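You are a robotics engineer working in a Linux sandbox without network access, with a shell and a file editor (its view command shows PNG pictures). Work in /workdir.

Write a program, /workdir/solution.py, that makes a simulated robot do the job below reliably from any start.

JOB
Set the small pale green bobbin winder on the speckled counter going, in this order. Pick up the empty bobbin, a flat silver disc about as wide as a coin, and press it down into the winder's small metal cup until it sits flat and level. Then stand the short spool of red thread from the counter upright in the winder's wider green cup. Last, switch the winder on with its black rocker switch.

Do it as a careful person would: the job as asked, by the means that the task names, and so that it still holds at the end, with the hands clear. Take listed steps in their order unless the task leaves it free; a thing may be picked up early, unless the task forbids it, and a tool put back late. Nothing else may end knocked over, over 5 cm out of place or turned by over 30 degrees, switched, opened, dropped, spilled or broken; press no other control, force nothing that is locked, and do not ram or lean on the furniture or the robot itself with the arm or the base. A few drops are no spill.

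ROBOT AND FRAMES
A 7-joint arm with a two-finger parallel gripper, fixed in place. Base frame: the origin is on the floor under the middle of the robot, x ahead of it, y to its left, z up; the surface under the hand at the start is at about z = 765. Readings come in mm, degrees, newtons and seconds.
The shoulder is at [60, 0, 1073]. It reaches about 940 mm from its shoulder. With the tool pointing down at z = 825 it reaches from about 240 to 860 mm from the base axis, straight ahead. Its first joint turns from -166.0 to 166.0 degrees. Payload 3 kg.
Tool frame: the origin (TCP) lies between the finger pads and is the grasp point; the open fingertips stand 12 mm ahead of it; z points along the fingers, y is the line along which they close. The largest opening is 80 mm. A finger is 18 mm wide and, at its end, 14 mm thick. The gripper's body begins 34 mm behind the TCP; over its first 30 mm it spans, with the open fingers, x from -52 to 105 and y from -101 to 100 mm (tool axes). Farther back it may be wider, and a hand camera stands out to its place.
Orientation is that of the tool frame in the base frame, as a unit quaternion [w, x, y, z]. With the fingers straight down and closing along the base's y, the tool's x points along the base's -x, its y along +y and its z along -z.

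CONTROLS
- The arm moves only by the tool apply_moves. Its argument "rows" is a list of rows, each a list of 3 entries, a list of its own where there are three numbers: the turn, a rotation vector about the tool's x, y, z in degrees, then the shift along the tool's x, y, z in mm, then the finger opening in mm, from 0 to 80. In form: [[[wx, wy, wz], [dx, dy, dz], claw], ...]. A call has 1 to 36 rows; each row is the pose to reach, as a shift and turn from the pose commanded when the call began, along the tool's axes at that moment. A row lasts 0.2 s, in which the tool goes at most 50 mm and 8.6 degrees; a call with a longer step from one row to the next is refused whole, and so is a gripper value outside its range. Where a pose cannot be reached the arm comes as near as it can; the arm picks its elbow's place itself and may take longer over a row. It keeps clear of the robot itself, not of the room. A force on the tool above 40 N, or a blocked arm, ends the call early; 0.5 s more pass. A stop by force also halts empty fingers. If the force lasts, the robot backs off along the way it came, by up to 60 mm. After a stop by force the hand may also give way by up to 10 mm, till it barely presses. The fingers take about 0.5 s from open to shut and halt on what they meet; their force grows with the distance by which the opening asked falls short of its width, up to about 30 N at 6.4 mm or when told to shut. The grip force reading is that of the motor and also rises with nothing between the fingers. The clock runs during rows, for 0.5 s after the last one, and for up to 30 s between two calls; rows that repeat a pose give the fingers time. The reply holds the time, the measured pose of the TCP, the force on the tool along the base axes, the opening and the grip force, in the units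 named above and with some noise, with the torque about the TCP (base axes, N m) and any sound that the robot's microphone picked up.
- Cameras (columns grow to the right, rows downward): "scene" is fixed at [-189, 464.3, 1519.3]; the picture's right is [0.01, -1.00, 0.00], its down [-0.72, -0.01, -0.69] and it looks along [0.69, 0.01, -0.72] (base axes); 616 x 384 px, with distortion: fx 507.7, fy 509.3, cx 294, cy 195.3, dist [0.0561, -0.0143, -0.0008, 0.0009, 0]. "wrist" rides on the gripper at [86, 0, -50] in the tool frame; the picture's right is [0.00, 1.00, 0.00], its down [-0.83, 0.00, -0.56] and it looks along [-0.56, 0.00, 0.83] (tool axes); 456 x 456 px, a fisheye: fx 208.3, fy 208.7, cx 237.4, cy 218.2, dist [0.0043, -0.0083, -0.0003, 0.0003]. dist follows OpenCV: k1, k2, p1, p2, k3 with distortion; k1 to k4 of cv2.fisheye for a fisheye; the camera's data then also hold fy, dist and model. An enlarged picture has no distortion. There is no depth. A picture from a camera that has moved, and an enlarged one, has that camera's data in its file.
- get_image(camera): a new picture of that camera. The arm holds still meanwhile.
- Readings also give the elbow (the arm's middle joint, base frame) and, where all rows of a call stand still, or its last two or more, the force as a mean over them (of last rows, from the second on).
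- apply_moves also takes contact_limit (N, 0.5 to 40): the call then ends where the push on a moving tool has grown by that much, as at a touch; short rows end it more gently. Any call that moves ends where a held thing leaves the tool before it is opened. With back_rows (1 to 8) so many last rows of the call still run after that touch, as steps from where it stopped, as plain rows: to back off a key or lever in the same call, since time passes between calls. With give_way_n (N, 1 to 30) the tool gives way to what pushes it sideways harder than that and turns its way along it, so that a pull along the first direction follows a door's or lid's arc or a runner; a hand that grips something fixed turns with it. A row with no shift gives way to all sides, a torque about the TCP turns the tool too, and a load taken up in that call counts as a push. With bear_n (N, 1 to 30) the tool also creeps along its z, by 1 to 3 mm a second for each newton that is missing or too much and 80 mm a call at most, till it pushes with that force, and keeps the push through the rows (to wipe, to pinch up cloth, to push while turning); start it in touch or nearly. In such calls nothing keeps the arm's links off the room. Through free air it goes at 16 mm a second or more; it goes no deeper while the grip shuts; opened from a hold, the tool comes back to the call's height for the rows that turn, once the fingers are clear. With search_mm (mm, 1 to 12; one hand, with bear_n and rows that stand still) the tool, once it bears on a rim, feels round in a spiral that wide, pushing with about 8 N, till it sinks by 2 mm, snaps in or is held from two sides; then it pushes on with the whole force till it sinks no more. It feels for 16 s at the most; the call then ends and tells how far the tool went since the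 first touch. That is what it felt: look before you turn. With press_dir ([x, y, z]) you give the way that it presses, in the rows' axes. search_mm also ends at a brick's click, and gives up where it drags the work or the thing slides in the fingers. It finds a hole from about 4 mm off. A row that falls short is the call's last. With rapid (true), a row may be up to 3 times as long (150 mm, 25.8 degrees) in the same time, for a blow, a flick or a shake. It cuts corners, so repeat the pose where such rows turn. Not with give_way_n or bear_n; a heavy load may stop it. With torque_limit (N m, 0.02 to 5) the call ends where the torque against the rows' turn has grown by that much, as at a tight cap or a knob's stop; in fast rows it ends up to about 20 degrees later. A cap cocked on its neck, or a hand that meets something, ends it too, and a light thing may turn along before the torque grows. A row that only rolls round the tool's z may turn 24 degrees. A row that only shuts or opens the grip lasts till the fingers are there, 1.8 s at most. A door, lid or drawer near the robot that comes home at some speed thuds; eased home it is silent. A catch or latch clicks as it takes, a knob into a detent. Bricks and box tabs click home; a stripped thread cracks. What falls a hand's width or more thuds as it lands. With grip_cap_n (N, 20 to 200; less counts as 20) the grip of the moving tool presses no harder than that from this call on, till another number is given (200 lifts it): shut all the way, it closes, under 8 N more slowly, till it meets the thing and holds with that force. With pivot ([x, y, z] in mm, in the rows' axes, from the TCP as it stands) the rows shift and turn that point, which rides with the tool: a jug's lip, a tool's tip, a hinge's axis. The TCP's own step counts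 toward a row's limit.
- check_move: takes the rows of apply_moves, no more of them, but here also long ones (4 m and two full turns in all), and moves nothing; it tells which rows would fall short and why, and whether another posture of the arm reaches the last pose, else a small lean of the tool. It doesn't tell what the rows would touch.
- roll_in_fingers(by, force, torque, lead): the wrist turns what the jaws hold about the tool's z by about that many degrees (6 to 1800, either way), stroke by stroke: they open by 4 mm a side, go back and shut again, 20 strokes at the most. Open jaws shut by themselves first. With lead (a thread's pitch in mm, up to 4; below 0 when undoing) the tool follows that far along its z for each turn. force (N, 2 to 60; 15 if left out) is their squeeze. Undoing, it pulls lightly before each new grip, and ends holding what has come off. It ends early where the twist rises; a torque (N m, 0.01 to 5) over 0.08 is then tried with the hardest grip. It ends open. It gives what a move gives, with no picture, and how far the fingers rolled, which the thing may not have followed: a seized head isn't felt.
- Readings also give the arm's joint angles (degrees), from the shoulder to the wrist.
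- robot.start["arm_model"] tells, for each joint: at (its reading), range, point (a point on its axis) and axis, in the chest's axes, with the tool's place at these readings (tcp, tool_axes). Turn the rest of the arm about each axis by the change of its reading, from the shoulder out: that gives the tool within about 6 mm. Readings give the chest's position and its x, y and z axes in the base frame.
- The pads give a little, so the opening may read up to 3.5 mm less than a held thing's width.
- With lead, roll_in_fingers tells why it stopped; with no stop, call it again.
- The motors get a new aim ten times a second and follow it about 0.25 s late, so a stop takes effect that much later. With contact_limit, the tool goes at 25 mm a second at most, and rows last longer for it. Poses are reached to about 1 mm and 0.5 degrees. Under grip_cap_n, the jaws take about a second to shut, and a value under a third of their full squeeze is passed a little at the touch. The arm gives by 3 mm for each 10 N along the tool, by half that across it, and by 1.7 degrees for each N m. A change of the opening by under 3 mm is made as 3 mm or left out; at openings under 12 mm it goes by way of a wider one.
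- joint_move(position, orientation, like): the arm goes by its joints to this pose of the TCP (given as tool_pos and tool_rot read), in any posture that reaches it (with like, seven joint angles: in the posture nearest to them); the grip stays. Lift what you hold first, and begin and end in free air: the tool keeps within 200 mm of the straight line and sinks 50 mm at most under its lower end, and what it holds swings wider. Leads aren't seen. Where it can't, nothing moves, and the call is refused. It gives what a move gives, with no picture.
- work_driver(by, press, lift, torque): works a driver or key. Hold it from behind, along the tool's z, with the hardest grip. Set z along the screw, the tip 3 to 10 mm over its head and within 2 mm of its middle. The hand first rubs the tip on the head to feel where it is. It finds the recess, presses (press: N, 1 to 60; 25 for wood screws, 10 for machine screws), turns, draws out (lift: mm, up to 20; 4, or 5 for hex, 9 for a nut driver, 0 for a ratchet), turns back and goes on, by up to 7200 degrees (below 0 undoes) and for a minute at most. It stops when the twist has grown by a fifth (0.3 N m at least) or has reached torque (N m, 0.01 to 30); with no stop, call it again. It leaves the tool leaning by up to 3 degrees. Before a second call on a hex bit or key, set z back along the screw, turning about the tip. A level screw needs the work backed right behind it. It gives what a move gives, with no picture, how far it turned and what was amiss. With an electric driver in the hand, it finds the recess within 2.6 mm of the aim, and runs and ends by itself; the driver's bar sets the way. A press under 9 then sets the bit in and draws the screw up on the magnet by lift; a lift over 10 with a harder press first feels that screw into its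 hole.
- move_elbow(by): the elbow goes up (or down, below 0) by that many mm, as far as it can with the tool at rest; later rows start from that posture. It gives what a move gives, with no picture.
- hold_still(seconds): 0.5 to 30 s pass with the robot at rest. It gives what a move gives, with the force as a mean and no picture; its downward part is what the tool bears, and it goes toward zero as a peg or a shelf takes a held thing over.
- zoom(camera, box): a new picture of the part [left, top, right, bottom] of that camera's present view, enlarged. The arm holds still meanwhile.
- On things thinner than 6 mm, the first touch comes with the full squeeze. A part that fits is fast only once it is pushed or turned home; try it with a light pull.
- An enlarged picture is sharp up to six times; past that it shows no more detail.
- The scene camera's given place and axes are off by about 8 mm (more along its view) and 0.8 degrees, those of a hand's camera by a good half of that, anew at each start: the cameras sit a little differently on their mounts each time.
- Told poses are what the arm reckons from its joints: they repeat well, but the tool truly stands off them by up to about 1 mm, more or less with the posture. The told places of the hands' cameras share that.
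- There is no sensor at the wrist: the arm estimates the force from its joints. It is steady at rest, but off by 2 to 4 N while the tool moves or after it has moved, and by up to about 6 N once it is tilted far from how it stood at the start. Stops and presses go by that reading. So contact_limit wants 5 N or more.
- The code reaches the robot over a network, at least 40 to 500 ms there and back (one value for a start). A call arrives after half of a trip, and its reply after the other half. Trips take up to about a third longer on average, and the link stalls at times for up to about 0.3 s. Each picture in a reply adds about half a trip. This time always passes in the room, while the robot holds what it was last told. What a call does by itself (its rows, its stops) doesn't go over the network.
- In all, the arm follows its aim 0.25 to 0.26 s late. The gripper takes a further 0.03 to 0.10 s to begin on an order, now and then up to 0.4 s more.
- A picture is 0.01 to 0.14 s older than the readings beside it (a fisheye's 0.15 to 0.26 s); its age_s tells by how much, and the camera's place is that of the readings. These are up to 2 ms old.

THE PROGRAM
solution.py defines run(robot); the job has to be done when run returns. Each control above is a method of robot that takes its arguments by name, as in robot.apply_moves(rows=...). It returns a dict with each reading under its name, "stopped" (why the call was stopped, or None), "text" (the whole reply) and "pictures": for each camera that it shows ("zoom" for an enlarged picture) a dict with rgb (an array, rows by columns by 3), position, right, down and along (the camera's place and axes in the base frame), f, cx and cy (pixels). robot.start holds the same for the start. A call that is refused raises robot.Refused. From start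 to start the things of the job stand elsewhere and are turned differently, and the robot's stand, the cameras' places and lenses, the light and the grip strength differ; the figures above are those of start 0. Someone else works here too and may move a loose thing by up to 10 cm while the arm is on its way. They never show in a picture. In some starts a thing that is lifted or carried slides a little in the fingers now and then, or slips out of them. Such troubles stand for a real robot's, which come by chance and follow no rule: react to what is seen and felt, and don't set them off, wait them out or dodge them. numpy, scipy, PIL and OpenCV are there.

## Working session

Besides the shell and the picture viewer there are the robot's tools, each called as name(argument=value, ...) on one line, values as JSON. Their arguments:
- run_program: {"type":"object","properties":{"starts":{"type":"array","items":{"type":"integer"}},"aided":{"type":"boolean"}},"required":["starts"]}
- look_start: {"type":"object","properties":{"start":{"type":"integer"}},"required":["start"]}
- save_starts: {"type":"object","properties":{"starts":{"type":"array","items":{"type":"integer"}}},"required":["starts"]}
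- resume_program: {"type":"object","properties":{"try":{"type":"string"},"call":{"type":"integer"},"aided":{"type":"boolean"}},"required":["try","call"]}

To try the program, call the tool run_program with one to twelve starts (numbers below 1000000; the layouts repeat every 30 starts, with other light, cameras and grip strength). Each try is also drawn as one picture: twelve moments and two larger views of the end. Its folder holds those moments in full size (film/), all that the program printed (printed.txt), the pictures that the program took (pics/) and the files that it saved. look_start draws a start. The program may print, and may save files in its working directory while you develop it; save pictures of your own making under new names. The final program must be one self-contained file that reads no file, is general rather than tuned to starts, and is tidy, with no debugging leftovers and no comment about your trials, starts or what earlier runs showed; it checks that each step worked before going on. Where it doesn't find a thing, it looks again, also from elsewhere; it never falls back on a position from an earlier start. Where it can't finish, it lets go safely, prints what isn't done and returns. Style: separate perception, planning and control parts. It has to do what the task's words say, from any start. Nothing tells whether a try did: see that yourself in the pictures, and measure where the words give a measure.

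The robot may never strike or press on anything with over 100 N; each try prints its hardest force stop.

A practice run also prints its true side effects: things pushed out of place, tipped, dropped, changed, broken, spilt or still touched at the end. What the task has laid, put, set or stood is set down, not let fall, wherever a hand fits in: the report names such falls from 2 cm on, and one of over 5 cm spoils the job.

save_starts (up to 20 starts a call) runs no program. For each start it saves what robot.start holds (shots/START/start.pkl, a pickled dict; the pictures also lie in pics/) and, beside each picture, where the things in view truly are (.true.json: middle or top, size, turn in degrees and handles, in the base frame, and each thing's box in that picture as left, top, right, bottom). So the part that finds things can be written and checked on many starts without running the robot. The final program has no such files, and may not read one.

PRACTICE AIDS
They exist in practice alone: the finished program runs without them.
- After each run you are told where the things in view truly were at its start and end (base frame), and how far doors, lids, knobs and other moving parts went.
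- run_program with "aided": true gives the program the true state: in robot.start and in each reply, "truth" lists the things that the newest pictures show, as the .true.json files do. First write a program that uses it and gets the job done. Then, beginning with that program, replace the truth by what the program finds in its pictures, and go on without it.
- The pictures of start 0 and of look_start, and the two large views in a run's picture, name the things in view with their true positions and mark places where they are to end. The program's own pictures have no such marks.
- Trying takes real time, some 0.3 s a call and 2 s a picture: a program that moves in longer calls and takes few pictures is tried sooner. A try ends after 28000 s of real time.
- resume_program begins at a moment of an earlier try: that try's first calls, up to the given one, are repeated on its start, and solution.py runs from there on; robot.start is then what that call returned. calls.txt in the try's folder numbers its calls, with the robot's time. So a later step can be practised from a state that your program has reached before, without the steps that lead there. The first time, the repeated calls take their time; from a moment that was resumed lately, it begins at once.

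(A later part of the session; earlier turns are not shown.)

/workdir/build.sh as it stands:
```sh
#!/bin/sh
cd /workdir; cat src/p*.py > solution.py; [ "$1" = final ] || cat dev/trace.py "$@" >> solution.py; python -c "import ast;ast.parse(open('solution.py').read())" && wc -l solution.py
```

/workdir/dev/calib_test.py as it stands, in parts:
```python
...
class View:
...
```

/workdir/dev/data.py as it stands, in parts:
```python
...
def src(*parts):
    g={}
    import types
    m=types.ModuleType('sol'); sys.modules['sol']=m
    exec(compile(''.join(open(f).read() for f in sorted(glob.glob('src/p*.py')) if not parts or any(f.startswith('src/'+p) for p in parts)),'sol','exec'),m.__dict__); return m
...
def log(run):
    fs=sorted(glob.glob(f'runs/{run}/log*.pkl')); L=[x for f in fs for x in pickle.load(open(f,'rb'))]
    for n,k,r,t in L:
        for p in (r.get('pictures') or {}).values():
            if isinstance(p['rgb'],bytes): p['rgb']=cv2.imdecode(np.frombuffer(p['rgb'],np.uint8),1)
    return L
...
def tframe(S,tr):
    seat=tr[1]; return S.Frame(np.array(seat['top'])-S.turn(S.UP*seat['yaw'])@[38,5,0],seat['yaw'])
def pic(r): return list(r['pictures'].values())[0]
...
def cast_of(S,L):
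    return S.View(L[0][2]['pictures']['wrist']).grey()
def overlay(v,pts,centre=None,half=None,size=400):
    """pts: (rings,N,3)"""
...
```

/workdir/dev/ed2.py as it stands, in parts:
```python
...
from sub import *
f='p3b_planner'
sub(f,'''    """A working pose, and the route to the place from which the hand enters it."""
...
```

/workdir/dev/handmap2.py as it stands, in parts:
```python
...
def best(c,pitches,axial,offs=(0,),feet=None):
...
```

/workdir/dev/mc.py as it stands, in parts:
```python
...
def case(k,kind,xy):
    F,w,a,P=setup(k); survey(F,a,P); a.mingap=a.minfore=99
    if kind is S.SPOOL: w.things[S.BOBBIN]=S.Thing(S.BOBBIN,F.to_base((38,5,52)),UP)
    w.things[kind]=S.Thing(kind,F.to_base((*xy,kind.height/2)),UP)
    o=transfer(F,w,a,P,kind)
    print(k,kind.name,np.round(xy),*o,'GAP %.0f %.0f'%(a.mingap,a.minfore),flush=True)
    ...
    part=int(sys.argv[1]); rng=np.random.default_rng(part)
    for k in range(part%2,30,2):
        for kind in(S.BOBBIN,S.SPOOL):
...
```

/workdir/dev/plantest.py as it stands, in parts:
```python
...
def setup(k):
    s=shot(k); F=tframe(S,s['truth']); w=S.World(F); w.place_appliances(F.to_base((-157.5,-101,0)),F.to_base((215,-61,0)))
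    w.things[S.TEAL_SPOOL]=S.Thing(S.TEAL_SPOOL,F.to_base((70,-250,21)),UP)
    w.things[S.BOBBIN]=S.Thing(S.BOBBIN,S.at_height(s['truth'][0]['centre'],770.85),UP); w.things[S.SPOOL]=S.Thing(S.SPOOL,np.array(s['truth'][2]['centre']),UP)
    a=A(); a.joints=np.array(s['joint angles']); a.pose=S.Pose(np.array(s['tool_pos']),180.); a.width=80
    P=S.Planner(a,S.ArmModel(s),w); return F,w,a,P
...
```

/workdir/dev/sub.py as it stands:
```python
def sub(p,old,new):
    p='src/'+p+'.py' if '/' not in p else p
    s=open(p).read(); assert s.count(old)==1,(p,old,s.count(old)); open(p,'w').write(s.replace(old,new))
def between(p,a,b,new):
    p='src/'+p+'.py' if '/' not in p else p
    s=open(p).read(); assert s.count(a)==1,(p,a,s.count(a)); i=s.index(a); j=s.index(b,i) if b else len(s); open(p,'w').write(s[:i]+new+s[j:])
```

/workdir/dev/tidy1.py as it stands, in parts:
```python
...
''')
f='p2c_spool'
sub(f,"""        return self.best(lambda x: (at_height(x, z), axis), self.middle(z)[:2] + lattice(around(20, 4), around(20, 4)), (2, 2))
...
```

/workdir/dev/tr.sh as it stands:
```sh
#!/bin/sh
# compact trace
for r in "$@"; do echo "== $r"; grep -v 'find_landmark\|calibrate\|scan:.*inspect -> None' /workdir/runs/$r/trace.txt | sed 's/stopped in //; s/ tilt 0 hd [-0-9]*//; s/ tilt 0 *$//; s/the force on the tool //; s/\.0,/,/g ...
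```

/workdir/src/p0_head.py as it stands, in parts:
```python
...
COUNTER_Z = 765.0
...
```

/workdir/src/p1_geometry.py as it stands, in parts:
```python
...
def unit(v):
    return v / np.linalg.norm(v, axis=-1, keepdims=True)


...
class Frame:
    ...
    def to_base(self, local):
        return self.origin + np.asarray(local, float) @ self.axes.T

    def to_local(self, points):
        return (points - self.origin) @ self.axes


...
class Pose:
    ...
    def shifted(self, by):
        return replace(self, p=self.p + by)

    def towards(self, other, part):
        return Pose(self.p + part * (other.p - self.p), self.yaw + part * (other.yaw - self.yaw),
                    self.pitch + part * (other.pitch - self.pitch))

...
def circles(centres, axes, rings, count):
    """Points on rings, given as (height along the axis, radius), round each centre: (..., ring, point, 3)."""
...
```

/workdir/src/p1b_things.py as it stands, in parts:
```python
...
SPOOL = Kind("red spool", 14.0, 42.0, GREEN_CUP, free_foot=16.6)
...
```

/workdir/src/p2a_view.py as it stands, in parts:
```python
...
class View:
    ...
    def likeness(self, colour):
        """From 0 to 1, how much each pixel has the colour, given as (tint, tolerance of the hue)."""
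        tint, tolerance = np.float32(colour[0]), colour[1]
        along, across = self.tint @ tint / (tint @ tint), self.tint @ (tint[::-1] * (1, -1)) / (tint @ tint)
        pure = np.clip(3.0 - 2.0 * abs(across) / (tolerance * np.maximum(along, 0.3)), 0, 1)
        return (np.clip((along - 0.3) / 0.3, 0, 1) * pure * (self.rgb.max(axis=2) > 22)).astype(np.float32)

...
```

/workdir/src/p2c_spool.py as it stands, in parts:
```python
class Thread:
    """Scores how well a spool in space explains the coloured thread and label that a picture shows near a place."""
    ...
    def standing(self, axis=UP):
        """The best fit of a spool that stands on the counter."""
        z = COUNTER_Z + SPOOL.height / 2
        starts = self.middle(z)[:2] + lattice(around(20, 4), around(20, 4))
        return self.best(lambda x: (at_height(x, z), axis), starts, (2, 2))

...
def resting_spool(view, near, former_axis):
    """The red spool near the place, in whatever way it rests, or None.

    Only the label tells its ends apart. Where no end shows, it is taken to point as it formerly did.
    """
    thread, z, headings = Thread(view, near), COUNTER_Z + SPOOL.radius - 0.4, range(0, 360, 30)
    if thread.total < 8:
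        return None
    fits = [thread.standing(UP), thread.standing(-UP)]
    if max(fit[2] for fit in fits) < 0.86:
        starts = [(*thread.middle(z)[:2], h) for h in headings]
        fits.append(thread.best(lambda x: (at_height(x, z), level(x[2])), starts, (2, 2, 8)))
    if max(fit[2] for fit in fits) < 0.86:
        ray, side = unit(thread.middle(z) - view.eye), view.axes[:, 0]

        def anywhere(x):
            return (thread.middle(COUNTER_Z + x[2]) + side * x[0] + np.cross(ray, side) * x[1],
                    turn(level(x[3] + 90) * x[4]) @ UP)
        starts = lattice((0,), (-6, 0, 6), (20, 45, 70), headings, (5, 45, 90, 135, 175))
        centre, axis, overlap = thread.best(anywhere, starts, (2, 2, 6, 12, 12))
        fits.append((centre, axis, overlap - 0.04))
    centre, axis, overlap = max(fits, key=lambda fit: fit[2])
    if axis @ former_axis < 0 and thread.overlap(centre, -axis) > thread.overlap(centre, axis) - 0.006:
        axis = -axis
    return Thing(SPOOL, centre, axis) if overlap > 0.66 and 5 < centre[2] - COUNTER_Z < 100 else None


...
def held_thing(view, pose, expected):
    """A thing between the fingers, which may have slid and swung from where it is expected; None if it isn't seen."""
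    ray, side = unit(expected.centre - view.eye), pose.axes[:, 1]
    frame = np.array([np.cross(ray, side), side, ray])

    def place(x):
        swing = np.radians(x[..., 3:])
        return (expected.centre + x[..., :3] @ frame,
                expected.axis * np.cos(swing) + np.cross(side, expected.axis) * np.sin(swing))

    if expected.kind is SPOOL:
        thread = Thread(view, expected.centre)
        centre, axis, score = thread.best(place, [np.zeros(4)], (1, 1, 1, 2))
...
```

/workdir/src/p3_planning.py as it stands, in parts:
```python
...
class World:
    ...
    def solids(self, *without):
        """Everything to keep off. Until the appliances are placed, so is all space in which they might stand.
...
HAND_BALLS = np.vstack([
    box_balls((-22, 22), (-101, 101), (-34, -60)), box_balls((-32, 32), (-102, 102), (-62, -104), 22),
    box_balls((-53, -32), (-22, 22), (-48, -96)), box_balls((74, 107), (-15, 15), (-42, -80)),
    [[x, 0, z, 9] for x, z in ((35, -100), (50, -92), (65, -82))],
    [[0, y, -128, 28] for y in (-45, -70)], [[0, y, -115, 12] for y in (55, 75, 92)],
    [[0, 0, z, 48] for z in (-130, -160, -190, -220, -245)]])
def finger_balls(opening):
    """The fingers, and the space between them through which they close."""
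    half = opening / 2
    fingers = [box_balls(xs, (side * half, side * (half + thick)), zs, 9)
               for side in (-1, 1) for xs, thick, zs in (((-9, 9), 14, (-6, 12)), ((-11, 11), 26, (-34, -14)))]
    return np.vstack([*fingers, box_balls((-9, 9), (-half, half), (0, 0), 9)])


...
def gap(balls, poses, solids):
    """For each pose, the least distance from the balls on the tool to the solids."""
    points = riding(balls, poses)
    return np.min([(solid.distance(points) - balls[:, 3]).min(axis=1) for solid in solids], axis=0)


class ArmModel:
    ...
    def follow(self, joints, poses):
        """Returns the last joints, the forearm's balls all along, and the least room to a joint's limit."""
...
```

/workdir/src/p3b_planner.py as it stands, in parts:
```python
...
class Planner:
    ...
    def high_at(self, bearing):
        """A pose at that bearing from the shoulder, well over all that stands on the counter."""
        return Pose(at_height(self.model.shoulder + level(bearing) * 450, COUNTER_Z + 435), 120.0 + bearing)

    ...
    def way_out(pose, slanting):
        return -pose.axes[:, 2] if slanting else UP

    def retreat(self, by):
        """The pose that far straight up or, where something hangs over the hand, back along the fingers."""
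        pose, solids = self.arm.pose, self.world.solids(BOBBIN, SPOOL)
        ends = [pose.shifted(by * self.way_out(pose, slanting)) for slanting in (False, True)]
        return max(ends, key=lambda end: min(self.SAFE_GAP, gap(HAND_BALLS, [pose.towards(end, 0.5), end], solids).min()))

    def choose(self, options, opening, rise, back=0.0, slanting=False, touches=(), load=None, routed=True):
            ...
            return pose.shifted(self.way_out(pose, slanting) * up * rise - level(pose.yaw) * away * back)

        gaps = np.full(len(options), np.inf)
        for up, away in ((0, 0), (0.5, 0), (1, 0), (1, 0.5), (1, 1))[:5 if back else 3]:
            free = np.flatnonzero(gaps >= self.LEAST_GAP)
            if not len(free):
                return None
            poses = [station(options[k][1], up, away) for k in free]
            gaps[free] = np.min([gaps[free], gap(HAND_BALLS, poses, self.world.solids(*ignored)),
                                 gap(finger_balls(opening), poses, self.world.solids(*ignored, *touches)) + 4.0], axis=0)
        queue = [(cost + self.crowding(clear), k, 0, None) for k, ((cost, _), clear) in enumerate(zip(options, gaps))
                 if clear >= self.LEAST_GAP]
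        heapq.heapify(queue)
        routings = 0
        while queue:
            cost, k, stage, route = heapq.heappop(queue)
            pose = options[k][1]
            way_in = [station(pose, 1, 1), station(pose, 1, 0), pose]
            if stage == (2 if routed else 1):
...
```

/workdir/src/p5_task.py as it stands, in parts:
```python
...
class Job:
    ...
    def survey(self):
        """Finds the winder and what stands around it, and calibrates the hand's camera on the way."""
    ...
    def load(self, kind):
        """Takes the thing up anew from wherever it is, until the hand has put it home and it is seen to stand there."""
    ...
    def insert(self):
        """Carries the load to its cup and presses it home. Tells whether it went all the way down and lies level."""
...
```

```bash
cd /workdir && dev/tr.sh 038_start150 | head -40 | cut -c1-140; cat dev/mont.py; python - <<'EOF'
import sys; sys.path.insert(0,'dev')
from data import *
S=src(); L=log('038_start150'); m=np.load('runs/038_start150/mount.npy'); c=cast_of(S,L); print(m,c); ims=[]
F=tframe(S,L[0][2]['truth'])
for i in (71,74,89,96,98):
    v=S.View(pic(L[i][2]),m,c); tr=np.array(L[i][2]['truth'][2]['centre']) if L[i][2]['truth'][2]['name']=='thread spool' else None
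    ims.append(v.rgb[...,::-1]); 
    if i<90:
        th=S.Thread(v,F.to_base((-131.7,-183.1,21))); f=th.standing(); print(i,F.to_local(f[0]),f[2])
for i in (71,74,89,96,98):
    v=S.View(pic(L[i][2]),m,c); ims.append(np.uint8(255*np.dstack([v.likeness(S.RED)]*3)))
ims=[cv2.resize(x,(300,300)) for x in ims]
cv2.imwrite('v.png',np.vstack([np.hstack(ims[:5]),np.hstack(ims[5:])]))
EOF
```

```text
== 038_start150
 1.0 #3 survey.rough_winder -> frame [20, -1.1, 0] 1.5 
 19.1 #16 survey.exact_winder -> frame [-0.6, -0.4, 0] 0.1 
 22.0 #18 look_into_cup:bobbin.inspect -> None 
 25.2 #29 scan:bobbin.inspect -> bobbin [-8.6, -78.7, 5.9] TRUE [-10.1, -77, 6]
 25.2 #29 load:bobbin.scan -> bobbin [-8.6, -78.7, 5.9] TRUE [-10.1, -77, 6]
 25.2 grasp -> plan [-8.6, -77.2, 19.6] cost 3 yaw 450 pitch 20 top 270
 31.4 #32 pick_up.inspect -> bobbin [-8.9, -77.8, 5.9] TRUE [-10.1, -77, 6]
 37.0 #36 insert.load -> load[-5.9, 0.5, 13] lean 1.5 at [-7.8, -77.7, 25.1] TRUE [-7.3, -77, 25]
 37.0 #36 insert.insertion -> plan [36.9, 6.2, 66] cost 2 yaw 450 pitch 18 top 86 
 40.0 #38 insert.cup -> [37.5, 4.7, 50] 
 40.0 #39 insert.load -> load[-6, 0.5, 12.8] lean -0.8 at [38.5, -57.9, 72.5] TRUE [38, -57.2, 72] tilt 1 
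 42.1 #41 insert.load -> load[-6, 0.5, 12.9] lean -0.3 at [38.3, 4.8, 72.3] TRUE [38, 5, 72] tilt 1 
 46.6 #44 stop: row 8: changed by as much as [36.2, 6.6, 66.3] w 18.3 []
 46.6 #44 touch dz 0.3 xy err [-0.2 0.1] joints [ 49. 46. 11. 92. -27. 25. -148.]
 48.1 #46 bobbin_is_level.bobbin_in_cup -> bobbin [37.4, 5.3, 52.6] tilt 4 hd 120 TRUE [37.3, 5.7, 52]
 48.1 #46 insert.bobbin_is_level -> True 
 48.1 #46 load:bobbin.insert -> True 
 50.9 #49 let_go.inspect -> bobbin [36.9, 5.2, 51.9] TRUE [37.3, 5.7, 52]
 50.9 grasp -> plan [-135.1, -182.4, 31.6] cost 63 yaw 190 pitch 40 top 124
 50.9 #49 pick_up.elbow_swing -> None 
 64.8 #53 pick_up.inspect -> red spool [-127.7, -182.6, 20.7] tilt 9 hd 190 TRUE [-131.7, -183.1, 21]
 64.8 grasp -> plan [-129.9, -183, 29.3] cost 55 yaw 190 pitch 30 top 84
 64.8 #53 pick_up.elbow_swing -> None 
 70.2 #56 pick_up.inspect -> red spool [-131.3, -183.3, 21] TRUE [-131.7, -183.1, 21]
 70.2 grasp -> plan [-134.3, -183.8, 31.6] cost 57 yaw 190 pitch 40 top 84
 70.2 #56 pick_up.elbow_swing -> None (3s)
 76.5 #59 pick_up.inspect -> red spool [-128.1, -182.4, 21.2] tilt 8 hd 193 TRUE [-131.7, -183.1, 21]
 76.5 grasp -> plan [-130.3, -182.8, 29.9] cost 56 yaw 190 pitch 30 top 84
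 76.5 #59 pick_up.elbow_swing -> None 
 82.6 #62 pick_up.inspect -> red spool [-130.9, -183.2, 21] TRUE [-131.7, -183.1, 21]
 82.6 grasp -> plan [-133.9, -183.7, 31.6] cost 57 yaw 190 pitch 40 top 84
 82.6 #62 pick_up.elbow_swing -> None (3s)
 88.8 #65 pick_up.inspect -> red spool [-128, -182.5, 21] tilt 9 hd 193 TRUE [-131.7, -183.1, 21]
 88.8 grasp -> plan [-130.2, -182.9, 29.6] cost 56 yaw 190 pitch 30 top 84
 88.8 #65 pick_up.elbow_swing -> None 
 94.7 #68 pick_up.inspect -> red spool [-131, -183.2, 21] TRUE [-131.7, -183.1, 21]
 94.7 grasp -> plan [-134, -183.7, 31.6] cost 57 yaw 190 pitch 40 top 84
 94.7 #68 pick_up.elbow_swing -> None 
100.7 #71 pick_up.inspect -> red spool [-127.4, -182.1, 20.3] tilt 10 hd 192 TRUE [-131.7, -183.1, 21]
import sys,cv2,numpy as np
def mont(files,out,cols=3,size=456,labels=None):
    ims=[]
    for k,f in enumerate(files):
        im=cv2.imread(f) if isinstance(f,str) else f.copy()
        s=size/max(im.shape[:2]); im=cv2.resize(im,None,fx=s,fy=s,interpolation=cv2.INTER_AREA if s<1 else cv2.INTER_CUBIC)
        c=np.zeros((size,size,3),np.uint8); c[:im.shape[0],:im.shape[1]]=im[:size,:size]
        lab=labels[k] if labels else (f.split('/')[-1][:-4] if isinstance(f,str) else str(k))
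        cv2.putText(c,lab,(3,14),0,0.45,(0,255,255),1); ims.append(c)
    while len(ims)%cols: ims.append(np.zeros_like(ims[0]))
    cv2.imwrite(out,np.vstack([np.hstack(ims[i:i+cols]) for i in range(0,len(ims),cols)]))
if __name__=='__main__':
    mont(sys.argv[4:],sys.argv[1],int(sys.argv[2]),int(sys.argv[3]))
[ 3.45541956 -2.49048816 -2.39470964  0.4948971   0.12292548  0.02810409] [ 0.03574848 -0.03545952]
71 [-131.0872968  -182.89633252   21.        ] 0.7637601453055867
74 [-131.45606747 -182.95272504   21.        ] 0.8136319656405864
89 [-130.93608427 -183.06370663   21.        ] 0.7667517100043545
```

View /workdir/v.png

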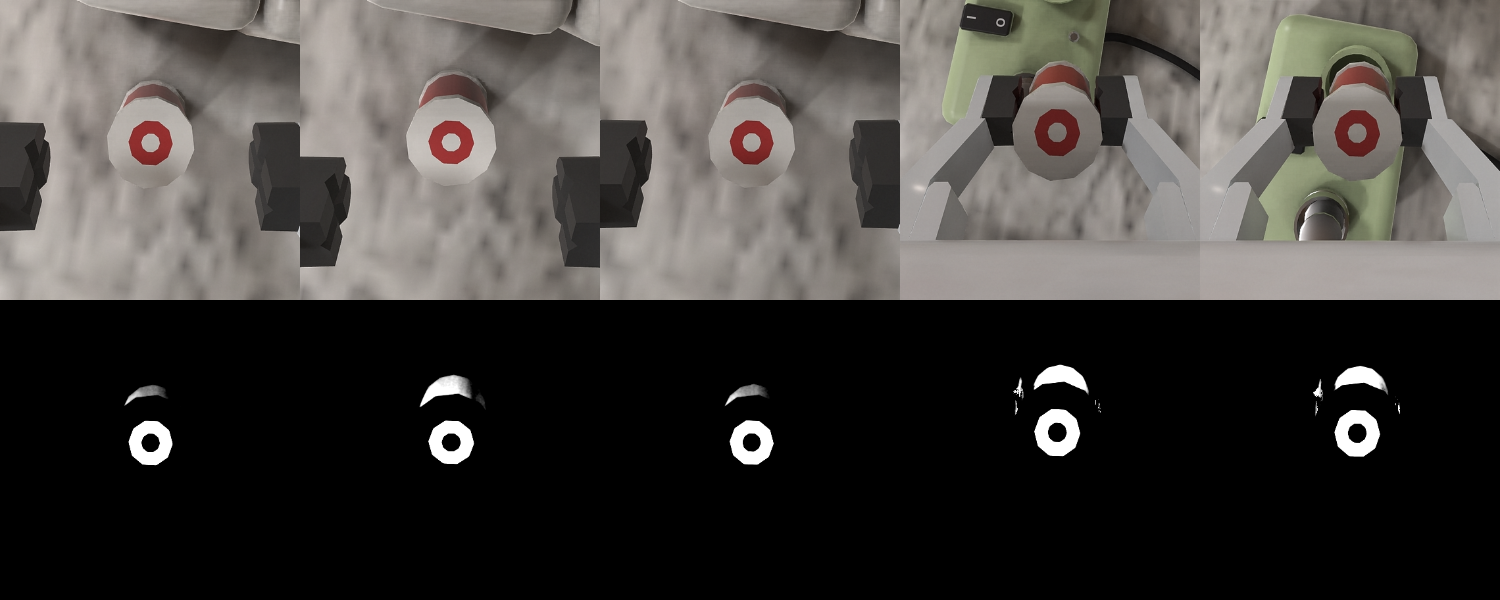

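```bash
cd /workdir && python - <<'EOF'
import sys; sys.path.insert(0,'dev')
from data import *
S=src(); L=log('038_start150'); m=np.load('runs/038_start150/mount.npy'); c=cast_of(S,L); ims=[]
from scipy.spatial.transform import Rotation
for i,cen,kind in ((39,(-6,0,12.8),S.BOBBIN),(96,(-7.5,0,6.5),S.SPOOL),(98,(-7.6,0,6.8),S.SPOOL)):
    r=L[i][2]; v=S.View(pic(r),m,c); R=Rotation.from_quat(np.roll(r['tool_rot'],-1)).as_matrix(); p=np.array(r['tool_pos'])
    print(r['gripper_width'],(v.eye-p)@R, (np.array(pic(r)['position'])-p)@R)
    ce=p+R@cen; h=kind.height/2
    pts=S.circles(ce,S.UP,[(h,kind.radius),(h,6.75),(-h,kind.radius)],40)
    line=p+np.array([(x,y,z) for x in (9,) for y in(-kind.radius,0,kind.radius) for z in np.arange(-6,13,1.)])@R.T
    ims.append(overlay(v,np.vstack([pts.reshape(-1,3),line]),ce,32,520))
cv2.imwrite('v.png',np.hstack(ims))
EOF
```

```text
Traceback (most recent call last):
  File "<stdin>", line 6, in <module>
KeyError: 'tool_rot'
```

View /workdir/v.png

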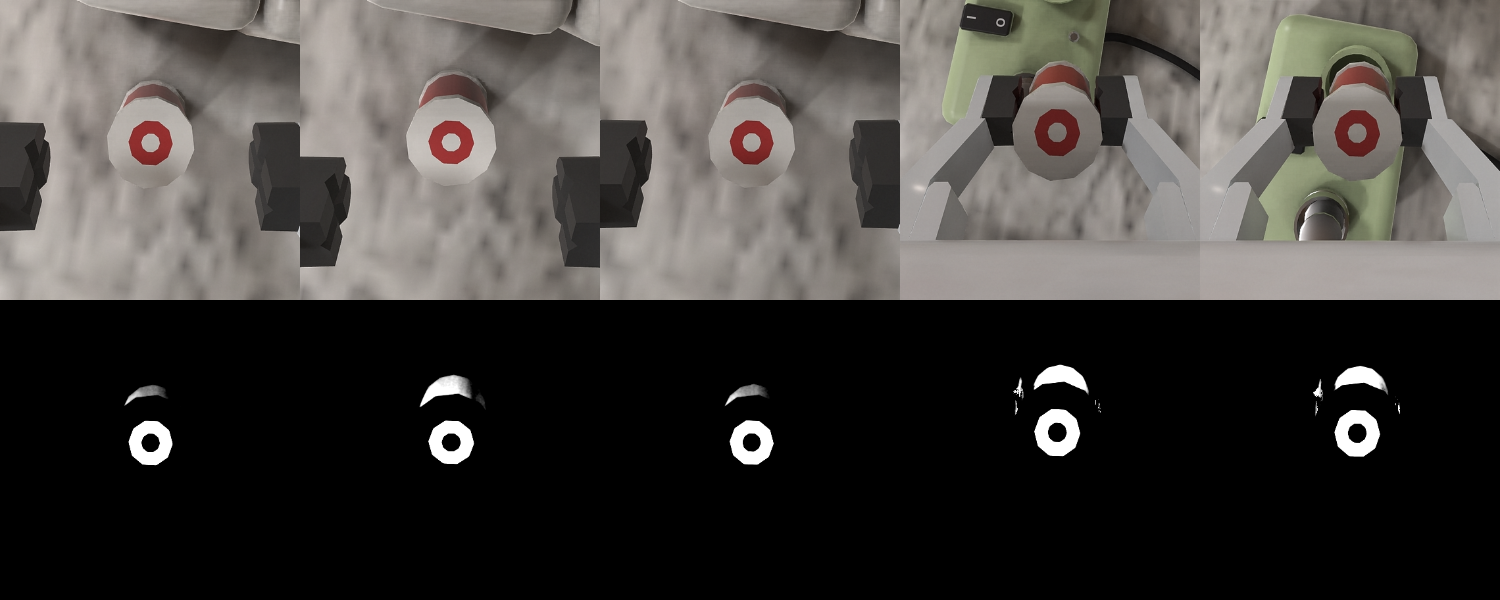

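```bash
cd /workdir && python - <<'EOF'
import sys; sys.path.insert(0,'dev')
from data import *
S=src(); L=log('038_start150'); m=np.load('runs/038_start150/mount.npy'); c=cast_of(S,L); ims=[]
from scipy.spatial.transform import Rotation
for i,cen,kind in ((39,(-6,0,12.8),S.BOBBIN),(96,(-7.5,0,6.5),S.SPOOL),(98,(-7.6,0,6.8),S.SPOOL)):
    v=S.View(pic(L[i][2]),m,c); r=[x[2] for x in L[:i] if 'tool_rot' in x[2]][-1]; R=Rotation.from_quat(np.roll(r['tool_rot'],-1)).as_matrix(); p=np.array(r['tool_pos'])
    print(r['gripper_width'],(v.eye-p)@R, (np.array(pic(L[i][2])['position'])-p)@R, R[2,1])
    ce=p+R@cen; h=kind.height/2
    pts=S.circles(ce,S.UP,[(h,kind.radius),(h,6.75),(-h,kind.radius)],40)
    line=p+np.array([(x,y,z) for x in (9,) for y in(-kind.radius,0,kind.radius) for z in np.arange(-6,13,1.)])@R.T
    ims.append(overlay(v,np.vstack([pts.reshape(-1,3),line]),ce,32,520))
cv2.imwrite('v.png',np.hstack(ims))
EOF
```

```text
18.3 [ 89.32624037   3.84352302 -51.08500291] [ 85.91874927   0.38919963 -50.50729697] 0.0018009292795082427
27.5 [ 89.35509509   3.10863227 -51.52635826] [ 85.95266093  -0.34995232 -50.944358  ] 0.008515622969793496
27.5 [ 89.33267168   3.18916615 -51.41250717] [ 85.92947545  -0.26873907 -50.8309259 ] 0.008515622969793496
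```

View /workdir/v.png

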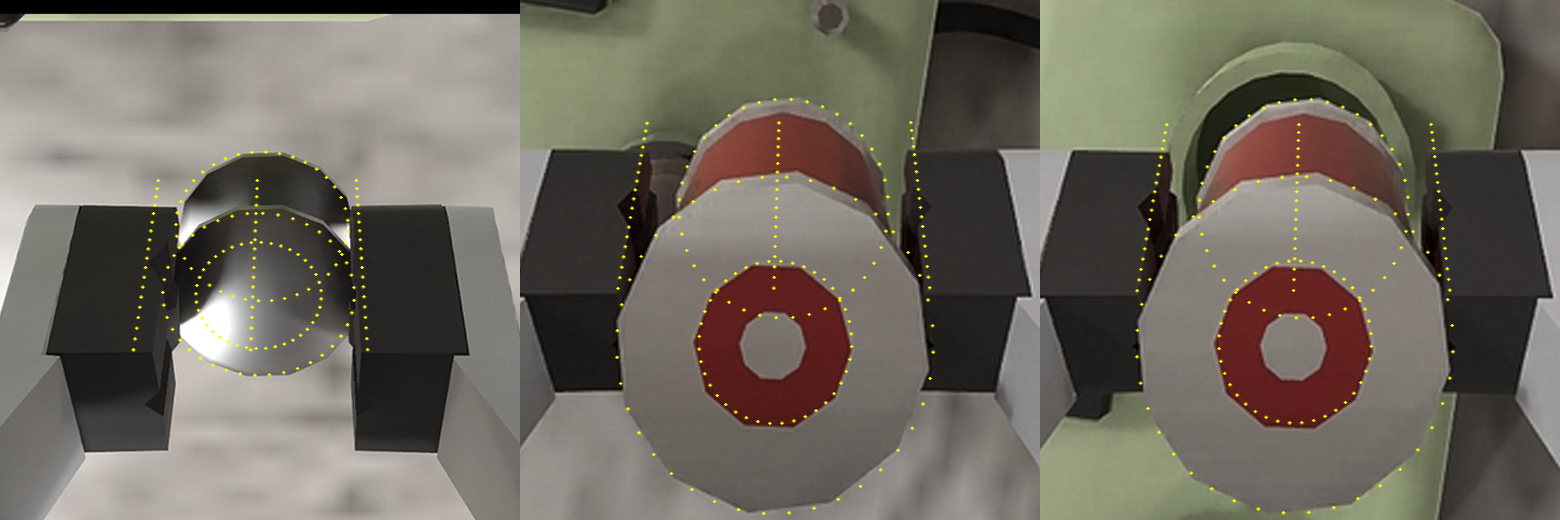

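```bash
cd /workdir && cat > dev/settle.py <<'EOF'
import sys; sys.path.insert(0,'dev')
from data import *
from scipy.spatial.transform import Rotation
import re
D=[];D2=[]
for d in sorted(glob.glob('runs/03*')):
    fs=sorted(glob.glob(d+'/log*.pkl'))
    if not fs: continue
    L=[x for f in fs for x in pickle.load(open(f,'rb'))]
    for n,k,r,t in L:
        if 'tool_rot' in r: last=r
        if n=='zoom' and k['camera']=='wrist':
            R=Rotation.from_quat(np.roll(last['tool_rot'],-1)).as_matrix(); e=(np.array(pic(r)['position'])-last['tool_pos'])@R-(86,0,-50)
            if t.endswith('insert/load'): D.append(e)
            if t.endswith('insert/cup'): D2.append(e)
for X in (D,D2):
    X=np.array(X); print(len(X),X.mean(0).round(2),X.std(0).round(2),abs(X).max(0).round(2))
EOF
python dev/settle.py; grep -h "inspect -> red spool" runs/0[23]*/trace.txt | grep -v "tilt 0 hd" | grep "TRUE.*21.0\] tilt 0" | cut -c1-130 | head -30; cat /tmp/mc0.txt /tmp/mc1.txt | wc -l; grep -h "NO\|LOOP\|Error" /tmp/mc?.txt
```

```text
176 [ 0.24 -0.   -0.59] [0.43 0.58 0.25] [1.16 1.21 1.38]
58 [ 0.26  0.   -0.59] [0.43 0.55 0.24] [1.01 1.11 1.26]
 89.7 #63 pick_up.inspect -> red spool [-132.5, -181.1, 22.3] tilt 4 hd 151 TRUE [-133.1, -181.7, 21.0] tilt 0 
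 82.5 #64 pick_up.inspect -> red spool [-130.2, -183.2, 22.7] tilt 3 hd 174 TRUE [-131.7, -183.1, 21.0] tilt 0 
203.9 #230 pick_up.inspect -> red spool [156.3, -107.3, 18.7] tilt 8 hd 18 TRUE [160.3, -106.0, 21.0] tilt 0 
 55.4 #50 pick_up.inspect -> red spool [155.3, -105.7, 19.9] tilt 10 hd -7 TRUE [160.3, -106.0, 21.0] tilt 0 
 59.4 #53 pick_up.inspect -> red spool [157.5, -105.6, 20.9] tilt 6 hd -26 TRUE [160.3, -106.0, 21.0] tilt 0 
 64.8 #53 pick_up.inspect -> red spool [-127.7, -182.6, 20.7] tilt 9 hd 190 TRUE [-131.7, -183.1, 21.0] tilt 0 
 76.5 #59 pick_up.inspect -> red spool [-128.1, -182.4, 21.2] tilt 8 hd 193 TRUE [-131.7, -183.1, 21.0] tilt 0 
 88.8 #65 pick_up.inspect -> red spool [-128.0, -182.5, 21.0] tilt 9 hd 193 TRUE [-131.7, -183.1, 21.0] tilt 0 
100.7 #71 pick_up.inspect -> red spool [-127.4, -182.1, 20.3] tilt 10 hd 192 TRUE [-131.7, -183.1, 21.0] tilt 0 
111.7 #77 pick_up.inspect -> red spool [-127.4, -182.5, 20.3] tilt 10 hd 192 TRUE [-131.7, -183.1, 21.0] tilt 0 
123.2 #83 pick_up.inspect -> red spool [-127.9, -182.4, 20.7] tilt 9 hd 193 TRUE [-131.7, -183.1, 21.0] tilt 0 
135.1 #89 pick_up.inspect -> red spool [-130.0, -183.8, 23.8] tilt 5 hd 159 TRUE [-131.7, -183.1, 21.0] tilt 0 
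61
```

```bash
cd /workdir && cat > dev/settle2.py <<'EOF'
import sys; sys.path.insert(0,'dev')
from data import *
from scipy.spatial.transform import Rotation
np.set_printoptions(precision=2,suppress=True,linewidth=200)
for run in ('038_start150','036_start136'):
    L=log(run); prev=None
    for i,(n,k,r,t) in enumerate(L[:60]):
        if 'tool_rot' in r: last=r
        P=(r.get('pictures') or {}); p=P.get('wrist') or (P.get('zoom') if k.get('camera')=='wrist' else None)
        if p is not None:
            R=Rotation.from_quat(np.roll(last['tool_rot'],-1)).as_matrix(); e=(np.array(p['position'])-last['tool_pos'])@R-(86,0,-50)
            A=R.T@np.column_stack([p[x] for x in('right','down','along')])
            if prev is None: A0=A
            if prev is not last or n=='apply_moves': print(i,n[:5],e,R@e,np.degrees(Rotation.from_matrix(A@A0.T).as_rotvec()),last['tool_rot'],last['time_s'],r.get('time_s'))
            prev=last
    print()
EOF
python dev/settle2.py
```

```text
0 start [ 0.2  -0.33 -0.6 ] [-0.2  -0.33  0.6 ] [ 0.  0. -0.] [0.0, -0.001, 1.0, 0.0] 0.0 0.0
5 get_i [ 0.68 -0.52 -0.73] [ 0.01 -0.75  0.84] [-0.    0.05 -0.04] [-0.08, -0.393, 0.915, -0.036] 3.4 None
7 get_i [ 0.99  0.33 -0.61] [ 0.47 -0.93  0.62] [ 0.06 -0.11 -0.12] [0.001, 0.924, -0.383, 0.002] 6.8 None
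9 get_i [ 0.37  0.63 -0.7 ] [ 0.52 -0.36  0.79] [ 0.11  0.06 -0.09] [-0.067, 0.908, 0.381, 0.162] 10.1 None
11 get_i [ 0.55  0.19 -0.46] [ 0.34 -0.36  0.55] [ 0.03 -0.09 -0.15] [0.02, 0.972, -0.216, 0.086] 13.6 None
13 get_i [ 0.05  0.83 -0.8 ] [ 0.45 -0.73  0.77] [ 0.12 -0.05 -0.06] [-0.068, 0.903, 0.392, 0.16] 16.6 None
15 get_i [ 0.1   0.68 -0.6 ] [ 0.39 -0.57  0.59] [-0.01 -0.04 -0.05] [-0.065, 0.913, 0.368, 0.161] 19.1 None
18 zoom [-0.36  0.11 -0.97] [-0.39 -0.55  0.79] [ 0.04  0.09 -0.01] [-0.066, 0.91, 0.378, 0.16] 22.0 None
20 zoom [ 0.07  0.23 -0.68] [ 0.05 -0.28  0.66] [ 0.05 -0.03 -0.11] [-0.066, 0.91, 0.377, 0.161] 25.2 None
31 get_i [ 0.24  0.75 -0.74] [ 0.51 -0.55  0.78] [ 0.03 -0.01 -0.07] [-0.066, 0.91, 0.377, 0.16] 31.4 None
36 zoom [-0.13  0.68 -0.78] [ 0.21 -0.75  0.69] [0.05 0.06 0.  ] [-0.066, 0.91, 0.378, 0.16] 37.0 None
38 zoom [-0.01  0.46 -0.48] [ 0.21 -0.44  0.46] [-0.   -0.02 -0.04] [-0.061, 0.911, 0.379, 0.149] 40.0 None
41 zoom [-0.38  0.53 -0.5 ] [ 0.01 -0.74  0.36] [ 0.03 -0.   -0.05] [-0.061, 0.911, 0.379, 0.149] 42.1 None
46 zoom [-0.16  0.53 -0.39] [ 0.18 -0.57  0.32] [ 0.01 -0.01 -0.09] [-0.063, 0.911, 0.379, 0.151] 48.1 None
49 zoom [ 0.1   0.53 -0.72] [ 0.28 -0.47  0.72] [ 0.02  0.   -0.11] [-0.063, 0.911, 0.379, 0.151] 50.9 None
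52 get_i [ 0.05 -0.39 -0.57] [ 0.04 -0.51  0.47] [-0.06  0.01 -0.06] [-0.325, 0.279, 0.898, 0.105] 64.8 None
55 get_i [ 0.   -0.13 -0.85] [ 0.27 -0.35  0.74] [ 0.02  0.07 -0.04] [-0.246, 0.287, 0.922, 0.079] 70.2 None
58 get_i [-0.16 -0.45 -0.92] [ 0.33 -0.78  0.61] [-0.01  0.04  0.03] [-0.323, 0.279, 0.898, 0.104] 76.5 None

0 start [ 0.7  -0.2  -0.23] [-0.7  -0.2   0.23] [-0. -0. -0.] [-0.001, 0.0, 1.0, 0.0] 0.0 0.0
5 get_i [ 0.67  0.34 -0.94] [-0.6  -0.07  1.04] [0.11 0.02 0.03] [-0.081, -0.355, 0.931, -0.032] 3.8 None
7 get_i [-0.41  0.75 -0.65] [-0.82 -0.23  0.65] [ 0.12  0.06 -0.01] [-0.001, 0.921, -0.39, 0.002] 7.1 None
9 get_i [-0.3  -0.66 -0.91] [-0.89  0.03  0.76] [0.09 0.15 0.04] [-0.067, 0.908, 0.383, 0.159] 10.4 None
11 get_i [-0.56  0.49 -0.71] [-0.82 -0.16  0.6 ] [ 0.14  0.09 -0.06] [0.017, 0.972, -0.219, 0.085] 14.0 None
13 get_i [-0.23 -0.55 -0.73] [-0.72  0.03  0.61] [ 0.12  0.16 -0.03] [-0.068, 0.903, 0.393, 0.158] 17.0 None
15 get_i [-0.16 -0.71 -0.99] [-0.85  0.18  0.87] [ 0.13  0.15 -0.03] [-0.064, 0.914, 0.367, 0.16] 19.2 None
18 zoom [-0.24 -0.38 -1.03] [-0.68 -0.15  0.89] [0.12 0.22 0.12] [-0.066, 0.909, 0.379, 0.159] 21.5 None
20 zoom [-0.04 -0.59 -0.56] [-0.58  0.25  0.52] [0.13 0.08 0.02] [-0.067, 0.909, 0.378, 0.16] 24.4 None
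31 get_i [ 0.03  0.72 -0.34] [-0.65 -0.34  0.32] [ 0.15 -0.11 -0.09] [0.079, 0.873, -0.454, 0.157] 31.8 None
36 zoom [-0.11  0.58 -0.72] [-0.68 -0.04  0.64] [ 0.16 -0.11 -0.05] [0.081, 0.874, -0.453, 0.155] 37.7 None
38 zoom [-0.38 -0.57 -0.66] [-0.82 -0.01  0.49] [0.08 0.05 0.05] [-0.066, 0.91, 0.377, 0.159] 42.9 None
41 zoom [-0.24 -0.85 -0.6 ] [-0.91  0.3   0.49] [ 0.1   0.06 -0.03] [-0.066, 0.91, 0.376, 0.159] 45.2 None
45 zoom [-0.11 -0.5  -0.77] [-0.61  0.1   0.69] [ 0.1   0.06 -0.03] [-0.066, 0.91, 0.376, 0.159] 50.4 None
48 zoom [-0.22 -0.77 -1.11] [-0.96  0.13  0.97] [ 0.18  0.18 -0.04] [-0.065, 0.911, 0.376, 0.158] 53.1 None
50 get_i [-0.4   0.33 -0.93] [-0.85  0.18  0.6 ] [ 0.08  0.06 -0.01] [0.074, 0.921, -0.292, 0.247] 58.1 None
55 zoom [-0.16  0.93 -0.75] [-0.95 -0.47  0.57] [0.15 0.02 0.1 ] [0.075, 0.921, -0.291, 0.247] 63.9 None
57 zoom [ 0.03 -0.47 -0.26] [-0.47  0.1   0.24] [ 0.14  0.05 -0.01] [-0.142, 0.813, 0.519, 0.223] 68.0 None
```

```bash
cd /workdir && cat > dev/ed3.py <<'EOF'
import sys; sys.path.insert(0,'dev')
from sub import *
f='p2c_spool'
sub(f,"""        centre, axis, overlap = thread.best(anywhere, starts, (2, 2, 6, 12, 12))
""","""        centre, axis, overlap = thread.best(anywhere, starts, (2, 2, 6, 12, 12))
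        # Thread pales at a grazing view, which looks like a slight lean; but on the counter a spool can't rest so.
        if abs(axis[2]) > 0.92 and abs(centre[2] - COUNTER_Z - SPOOL.height / 2) < 11:
            centre, axis, _ = fits[0 if axis[2] > 0 else 1]
""")
sub(f,"""    frame = np.array([np.cross(ray, side), side, ray])
""","""    frame, across = np.array([np.cross(ray, side), side, ray]), unit(np.cross(side, expected.axis))
""")
sub(f,"""        return (expected.centre + x[..., :3] @ frame,
                expected.axis * np.cos(swing) + np.cross(side, expected.axis) * np.sin(swing))
""","""        return expected.centre + x[..., :3] @ frame, np.cross(across, side) * np.cos(swing) + across * np.sin(swing)
""")
EOF
python dev/ed3.py && ./build.sh && awk 'length>120' src/*.py; python - <<'EOF'
import sys; sys.path.insert(0,'dev')
from data import *
S=src(); L=log('038_start150'); m=np.load('runs/038_start150/mount.npy'); c=cast_of(S,L); F=tframe(S,L[0][2]['truth'])
for i in (53,59,71,74,89):
    t=S.resting_spool(S.View(pic(L[i][2]),m,c),F.to_base((-131,-183,21)),S.UP); print(F.to_local(t.centre),t.tilt)
side=np.array([0,1.,0]); ax=S.unit(np.array([0.1,0.05,1])); ac=S.unit(np.cross(side,ax)); print(np.cross(ac,side),ac)
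EOF
cat /tmp/mc0.txt /tmp/mc1.txt | wc -l; grep -h "NO\|LOOP\|Error" /tmp/mc?.txt
```

```text
1832 solution.py
        return max(ends, key=lambda end: min(self.SAFE_GAP, gap(HAND_BALLS, [pose.towards(end, 0.5), end], solids).min()))
                                 gap(finger_balls(opening), poses, self.world.solids(*ignored, *touches)) + 4.0], axis=0)
[-131.1334812  -183.21185415   21.        ] 0.0
[-131.05467817 -183.1368046    21.        ] 0.0
[-131.0872968  -182.89633252   21.        ] 0.0
[-131.45606747 -182.95272504   21.        ] 0.0
[-130.93608427 -183.06370663   21.        ] 0.0
[ 0.09950372 -0.          0.99503719] [ 0.99503719  0.         -0.09950372]
80
```

```bash
cd /workdir && python - <<'EOF'
import sys; sys.path.insert(0,'dev')
from sub import *
f='p3b_planner'
sub(f,"""        ends = [pose.shifted(by * self.way_out(pose, slanting)) for slanting in (False, True)]
        return max(ends, key=lambda end: min(self.SAFE_GAP, gap(HAND_BALLS, [pose.towards(end, 0.5), end], solids).min()))
""","""
        def room(end):
            return min(self.SAFE_GAP, gap(HAND_BALLS, [pose.towards(end, 0.5), end], solids).min())

        return max((pose.shifted(by * self.way_out(pose, slanting)) for slanting in (False, True)), key=room)
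""")
sub(f,"""            gaps[free] = np.min([gaps[free], gap(HAND_BALLS, poses, self.world.solids(*ignored)),
                                 gap(finger_balls(opening), poses, self.world.solids(*ignored, *touches)) + 4.0], axis=0)
""","""            hand = gap(HAND_BALLS, poses, self.world.solids(*ignored))
            fingers = gap(finger_balls(opening), poses, self.world.solids(*ignored, *touches))
            gaps[free] = np.min([gaps[free], hand, fingers + 4.0], axis=0)
""")
EOF
./build.sh; sleep 560; cat /tmp/mc0.txt /tmp/mc1.txt | wc -l; grep -h "NO\|LOOP\|Error" /tmp/mc?.txt
```

```text
1836 solution.py
135
4 bobbin [-123.  -20.] cNone NOGRASP 73s GAP 99 99
TypeError: Value after * must be an iterable, not NoneType
TypeError: Value after * must be an iterable, not NoneType
```

```bash
cd /workdir && tail -n 14 /tmp/mc0.txt | cut -c1-170; tail -n 14 /tmp/mc1.txt | cut -c1-170; grep -h "slant\|SWING" /tmp/mc?.txt
```

```text
survey no route 0
Traceback (most recent call last):
  File "/workdir/dev/mc.py", line 40, in <module>
    case(k,kind,xy)
    ~~~~^^^^^^^^^^^
  File "/workdir/dev/mc.py", line 30, in case
    o=transfer(F,w,a,P,kind)
  File "/workdir/dev/mc.py", line 12, in transfer
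    go(a,P,P.route(hub)); a.joints=j; g=P.grasp(th); out.append('SWING%d c%s'%(j[2],g and round(g.cost)))
    ~~^^^^^^^^^^^^^^^^^^
  File "/workdir/dev/plantest.py", line 13, in go
    st=S.steps_through([a.pose,*path],12,5); a.joints,fore,room=P.model.follow(a.joints,st); a.pose=path[-1]
                       ^^^^^^^^^^^^^^
TypeError: Value after * must be an iterable, not NoneType
survey no route 0
Traceback (most recent call last):
  File "/workdir/dev/mc.py", line 40, in <module>
    case(k,kind,xy)
    ~~~~^^^^^^^^^^^
  File "/workdir/dev/mc.py", line 30, in case
    o=transfer(F,w,a,P,kind)
  File "/workdir/dev/mc.py", line 12, in transfer
    go(a,P,P.route(hub)); a.joints=j; g=P.grasp(th); out.append('SWING%d c%s'%(j[2],g and round(g.cost)))
    ~~^^^^^^^^^^^^^^^^^^
  File "/workdir/dev/plantest.py", line 13, in go
    st=S.steps_through([a.pose,*path],12,5); a.joints,fore,room=P.model.follow(a.joints,st); a.pose=path[-1]
                       ^^^^^^^^^^^^^^
TypeError: Value after * must be an iterable, not NoneType
    go(a,P,P.route(hub)); a.joints=j; g=P.grasp(th); out.append('SWING%d c%s'%(j[2],g and round(g.cost)))
1 red spool [-113.  -73.] c136 SWING45 c78 G360/-10 slant 15s D-10 tilt0 G480/20 1s I470 GAP 5 13
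1 red spool [-105. -133.] c49 G205/45 slant 13s I450 GAP 8 37
9 red spool [-120. -146.] c86 G360/-20 slant 12s D-20 tilt0 G480/20 1s I470 GAP 16 45
    go(a,P,P.route(hub)); a.joints=j; g=P.grasp(th); out.append('SWING%d c%s'%(j[2],g and round(g.cost)))
```

```bash
cd /workdir && grep -c . /tmp/mc?.txt; grep -v "survey\|^ \|Tra\|Type" /tmp/mc0.txt | tail -1;  grep -v "survey\|^ \|Tra\|Type" /tmp/mc1.txt | tail -1; cp /tmp/mc0.txt /tmp/mcA.txt; cp /tmp/mc1.txt /tmp/mcB.txt
python - <<'EOF'
import sys; sys.path.insert(0,'dev')
from sub import *
sub('dev/mc.py',"    F,w,a,P=setup(k); survey(F,a,P); a.mingap","""    F,w,a,P=setup(k); a.pose=P.high_at(0); a.joints=P.model.follow(np.array([0,-20,0,125,0,75,60.]),[a.pose]*30)[0]
    survey(F,a,P); a.mingap""")
sub('dev/mc.py',"range(part%2,30,2)","range(int(sys.argv[2]),30,2)")
EOF
export OMP_NUM_THREADS=1 OPENBLAS_NUM_THREADS=1; (nohup python dev/mc.py 0 10 > /tmp/mc0.txt 2>&1 &) ; (nohup python dev/mc.py 1 11 > /tmp/mc1.txt 2>&1 &); sleep 500;  cat /tmp/mc0.txt /tmp/mc1.txt | wc -l; grep -h "NO\|LOOP\|Error\|survey" /tmp/mc[01].txt | head -20
```

```text
/tmp/mc0.txt:62
/tmp/mc1.txt:73
6 red spool [ 105. -374.] G420/20 0s I470 GAP 26 62
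9 red spool [ -76. -186.] G200/20 1s I470 GAP 21 86
137
```

```bash
sleep 570;  cat /tmp/mc0.txt /tmp/mc1.txt | wc -l; grep -h "NO\|LOOP\|Error\|survey" /tmp/mc[01].txt | head -20; pgrep -f mc.py; tail -qn1 /tmp/mc[01].txt
```

```text
230
14 bobbin [ 154. -356.] G460/20 0s D20 tilt0 G450/20 0s D20 tilt0 cNone NOGRASP 508s GAP 15 99
14 red spool [   3. -385.] G490/20 1s NODOWN GAP 55 99
20 bobbin [-99.  -5.] cNone NOGRASP 65s GAP 99 99
28 red spool [ 133. -371.] G260/20 1s I470 GAP 26 96
29 red spool [  60. -134.] G420/20 0s I470 GAP 26 94
```

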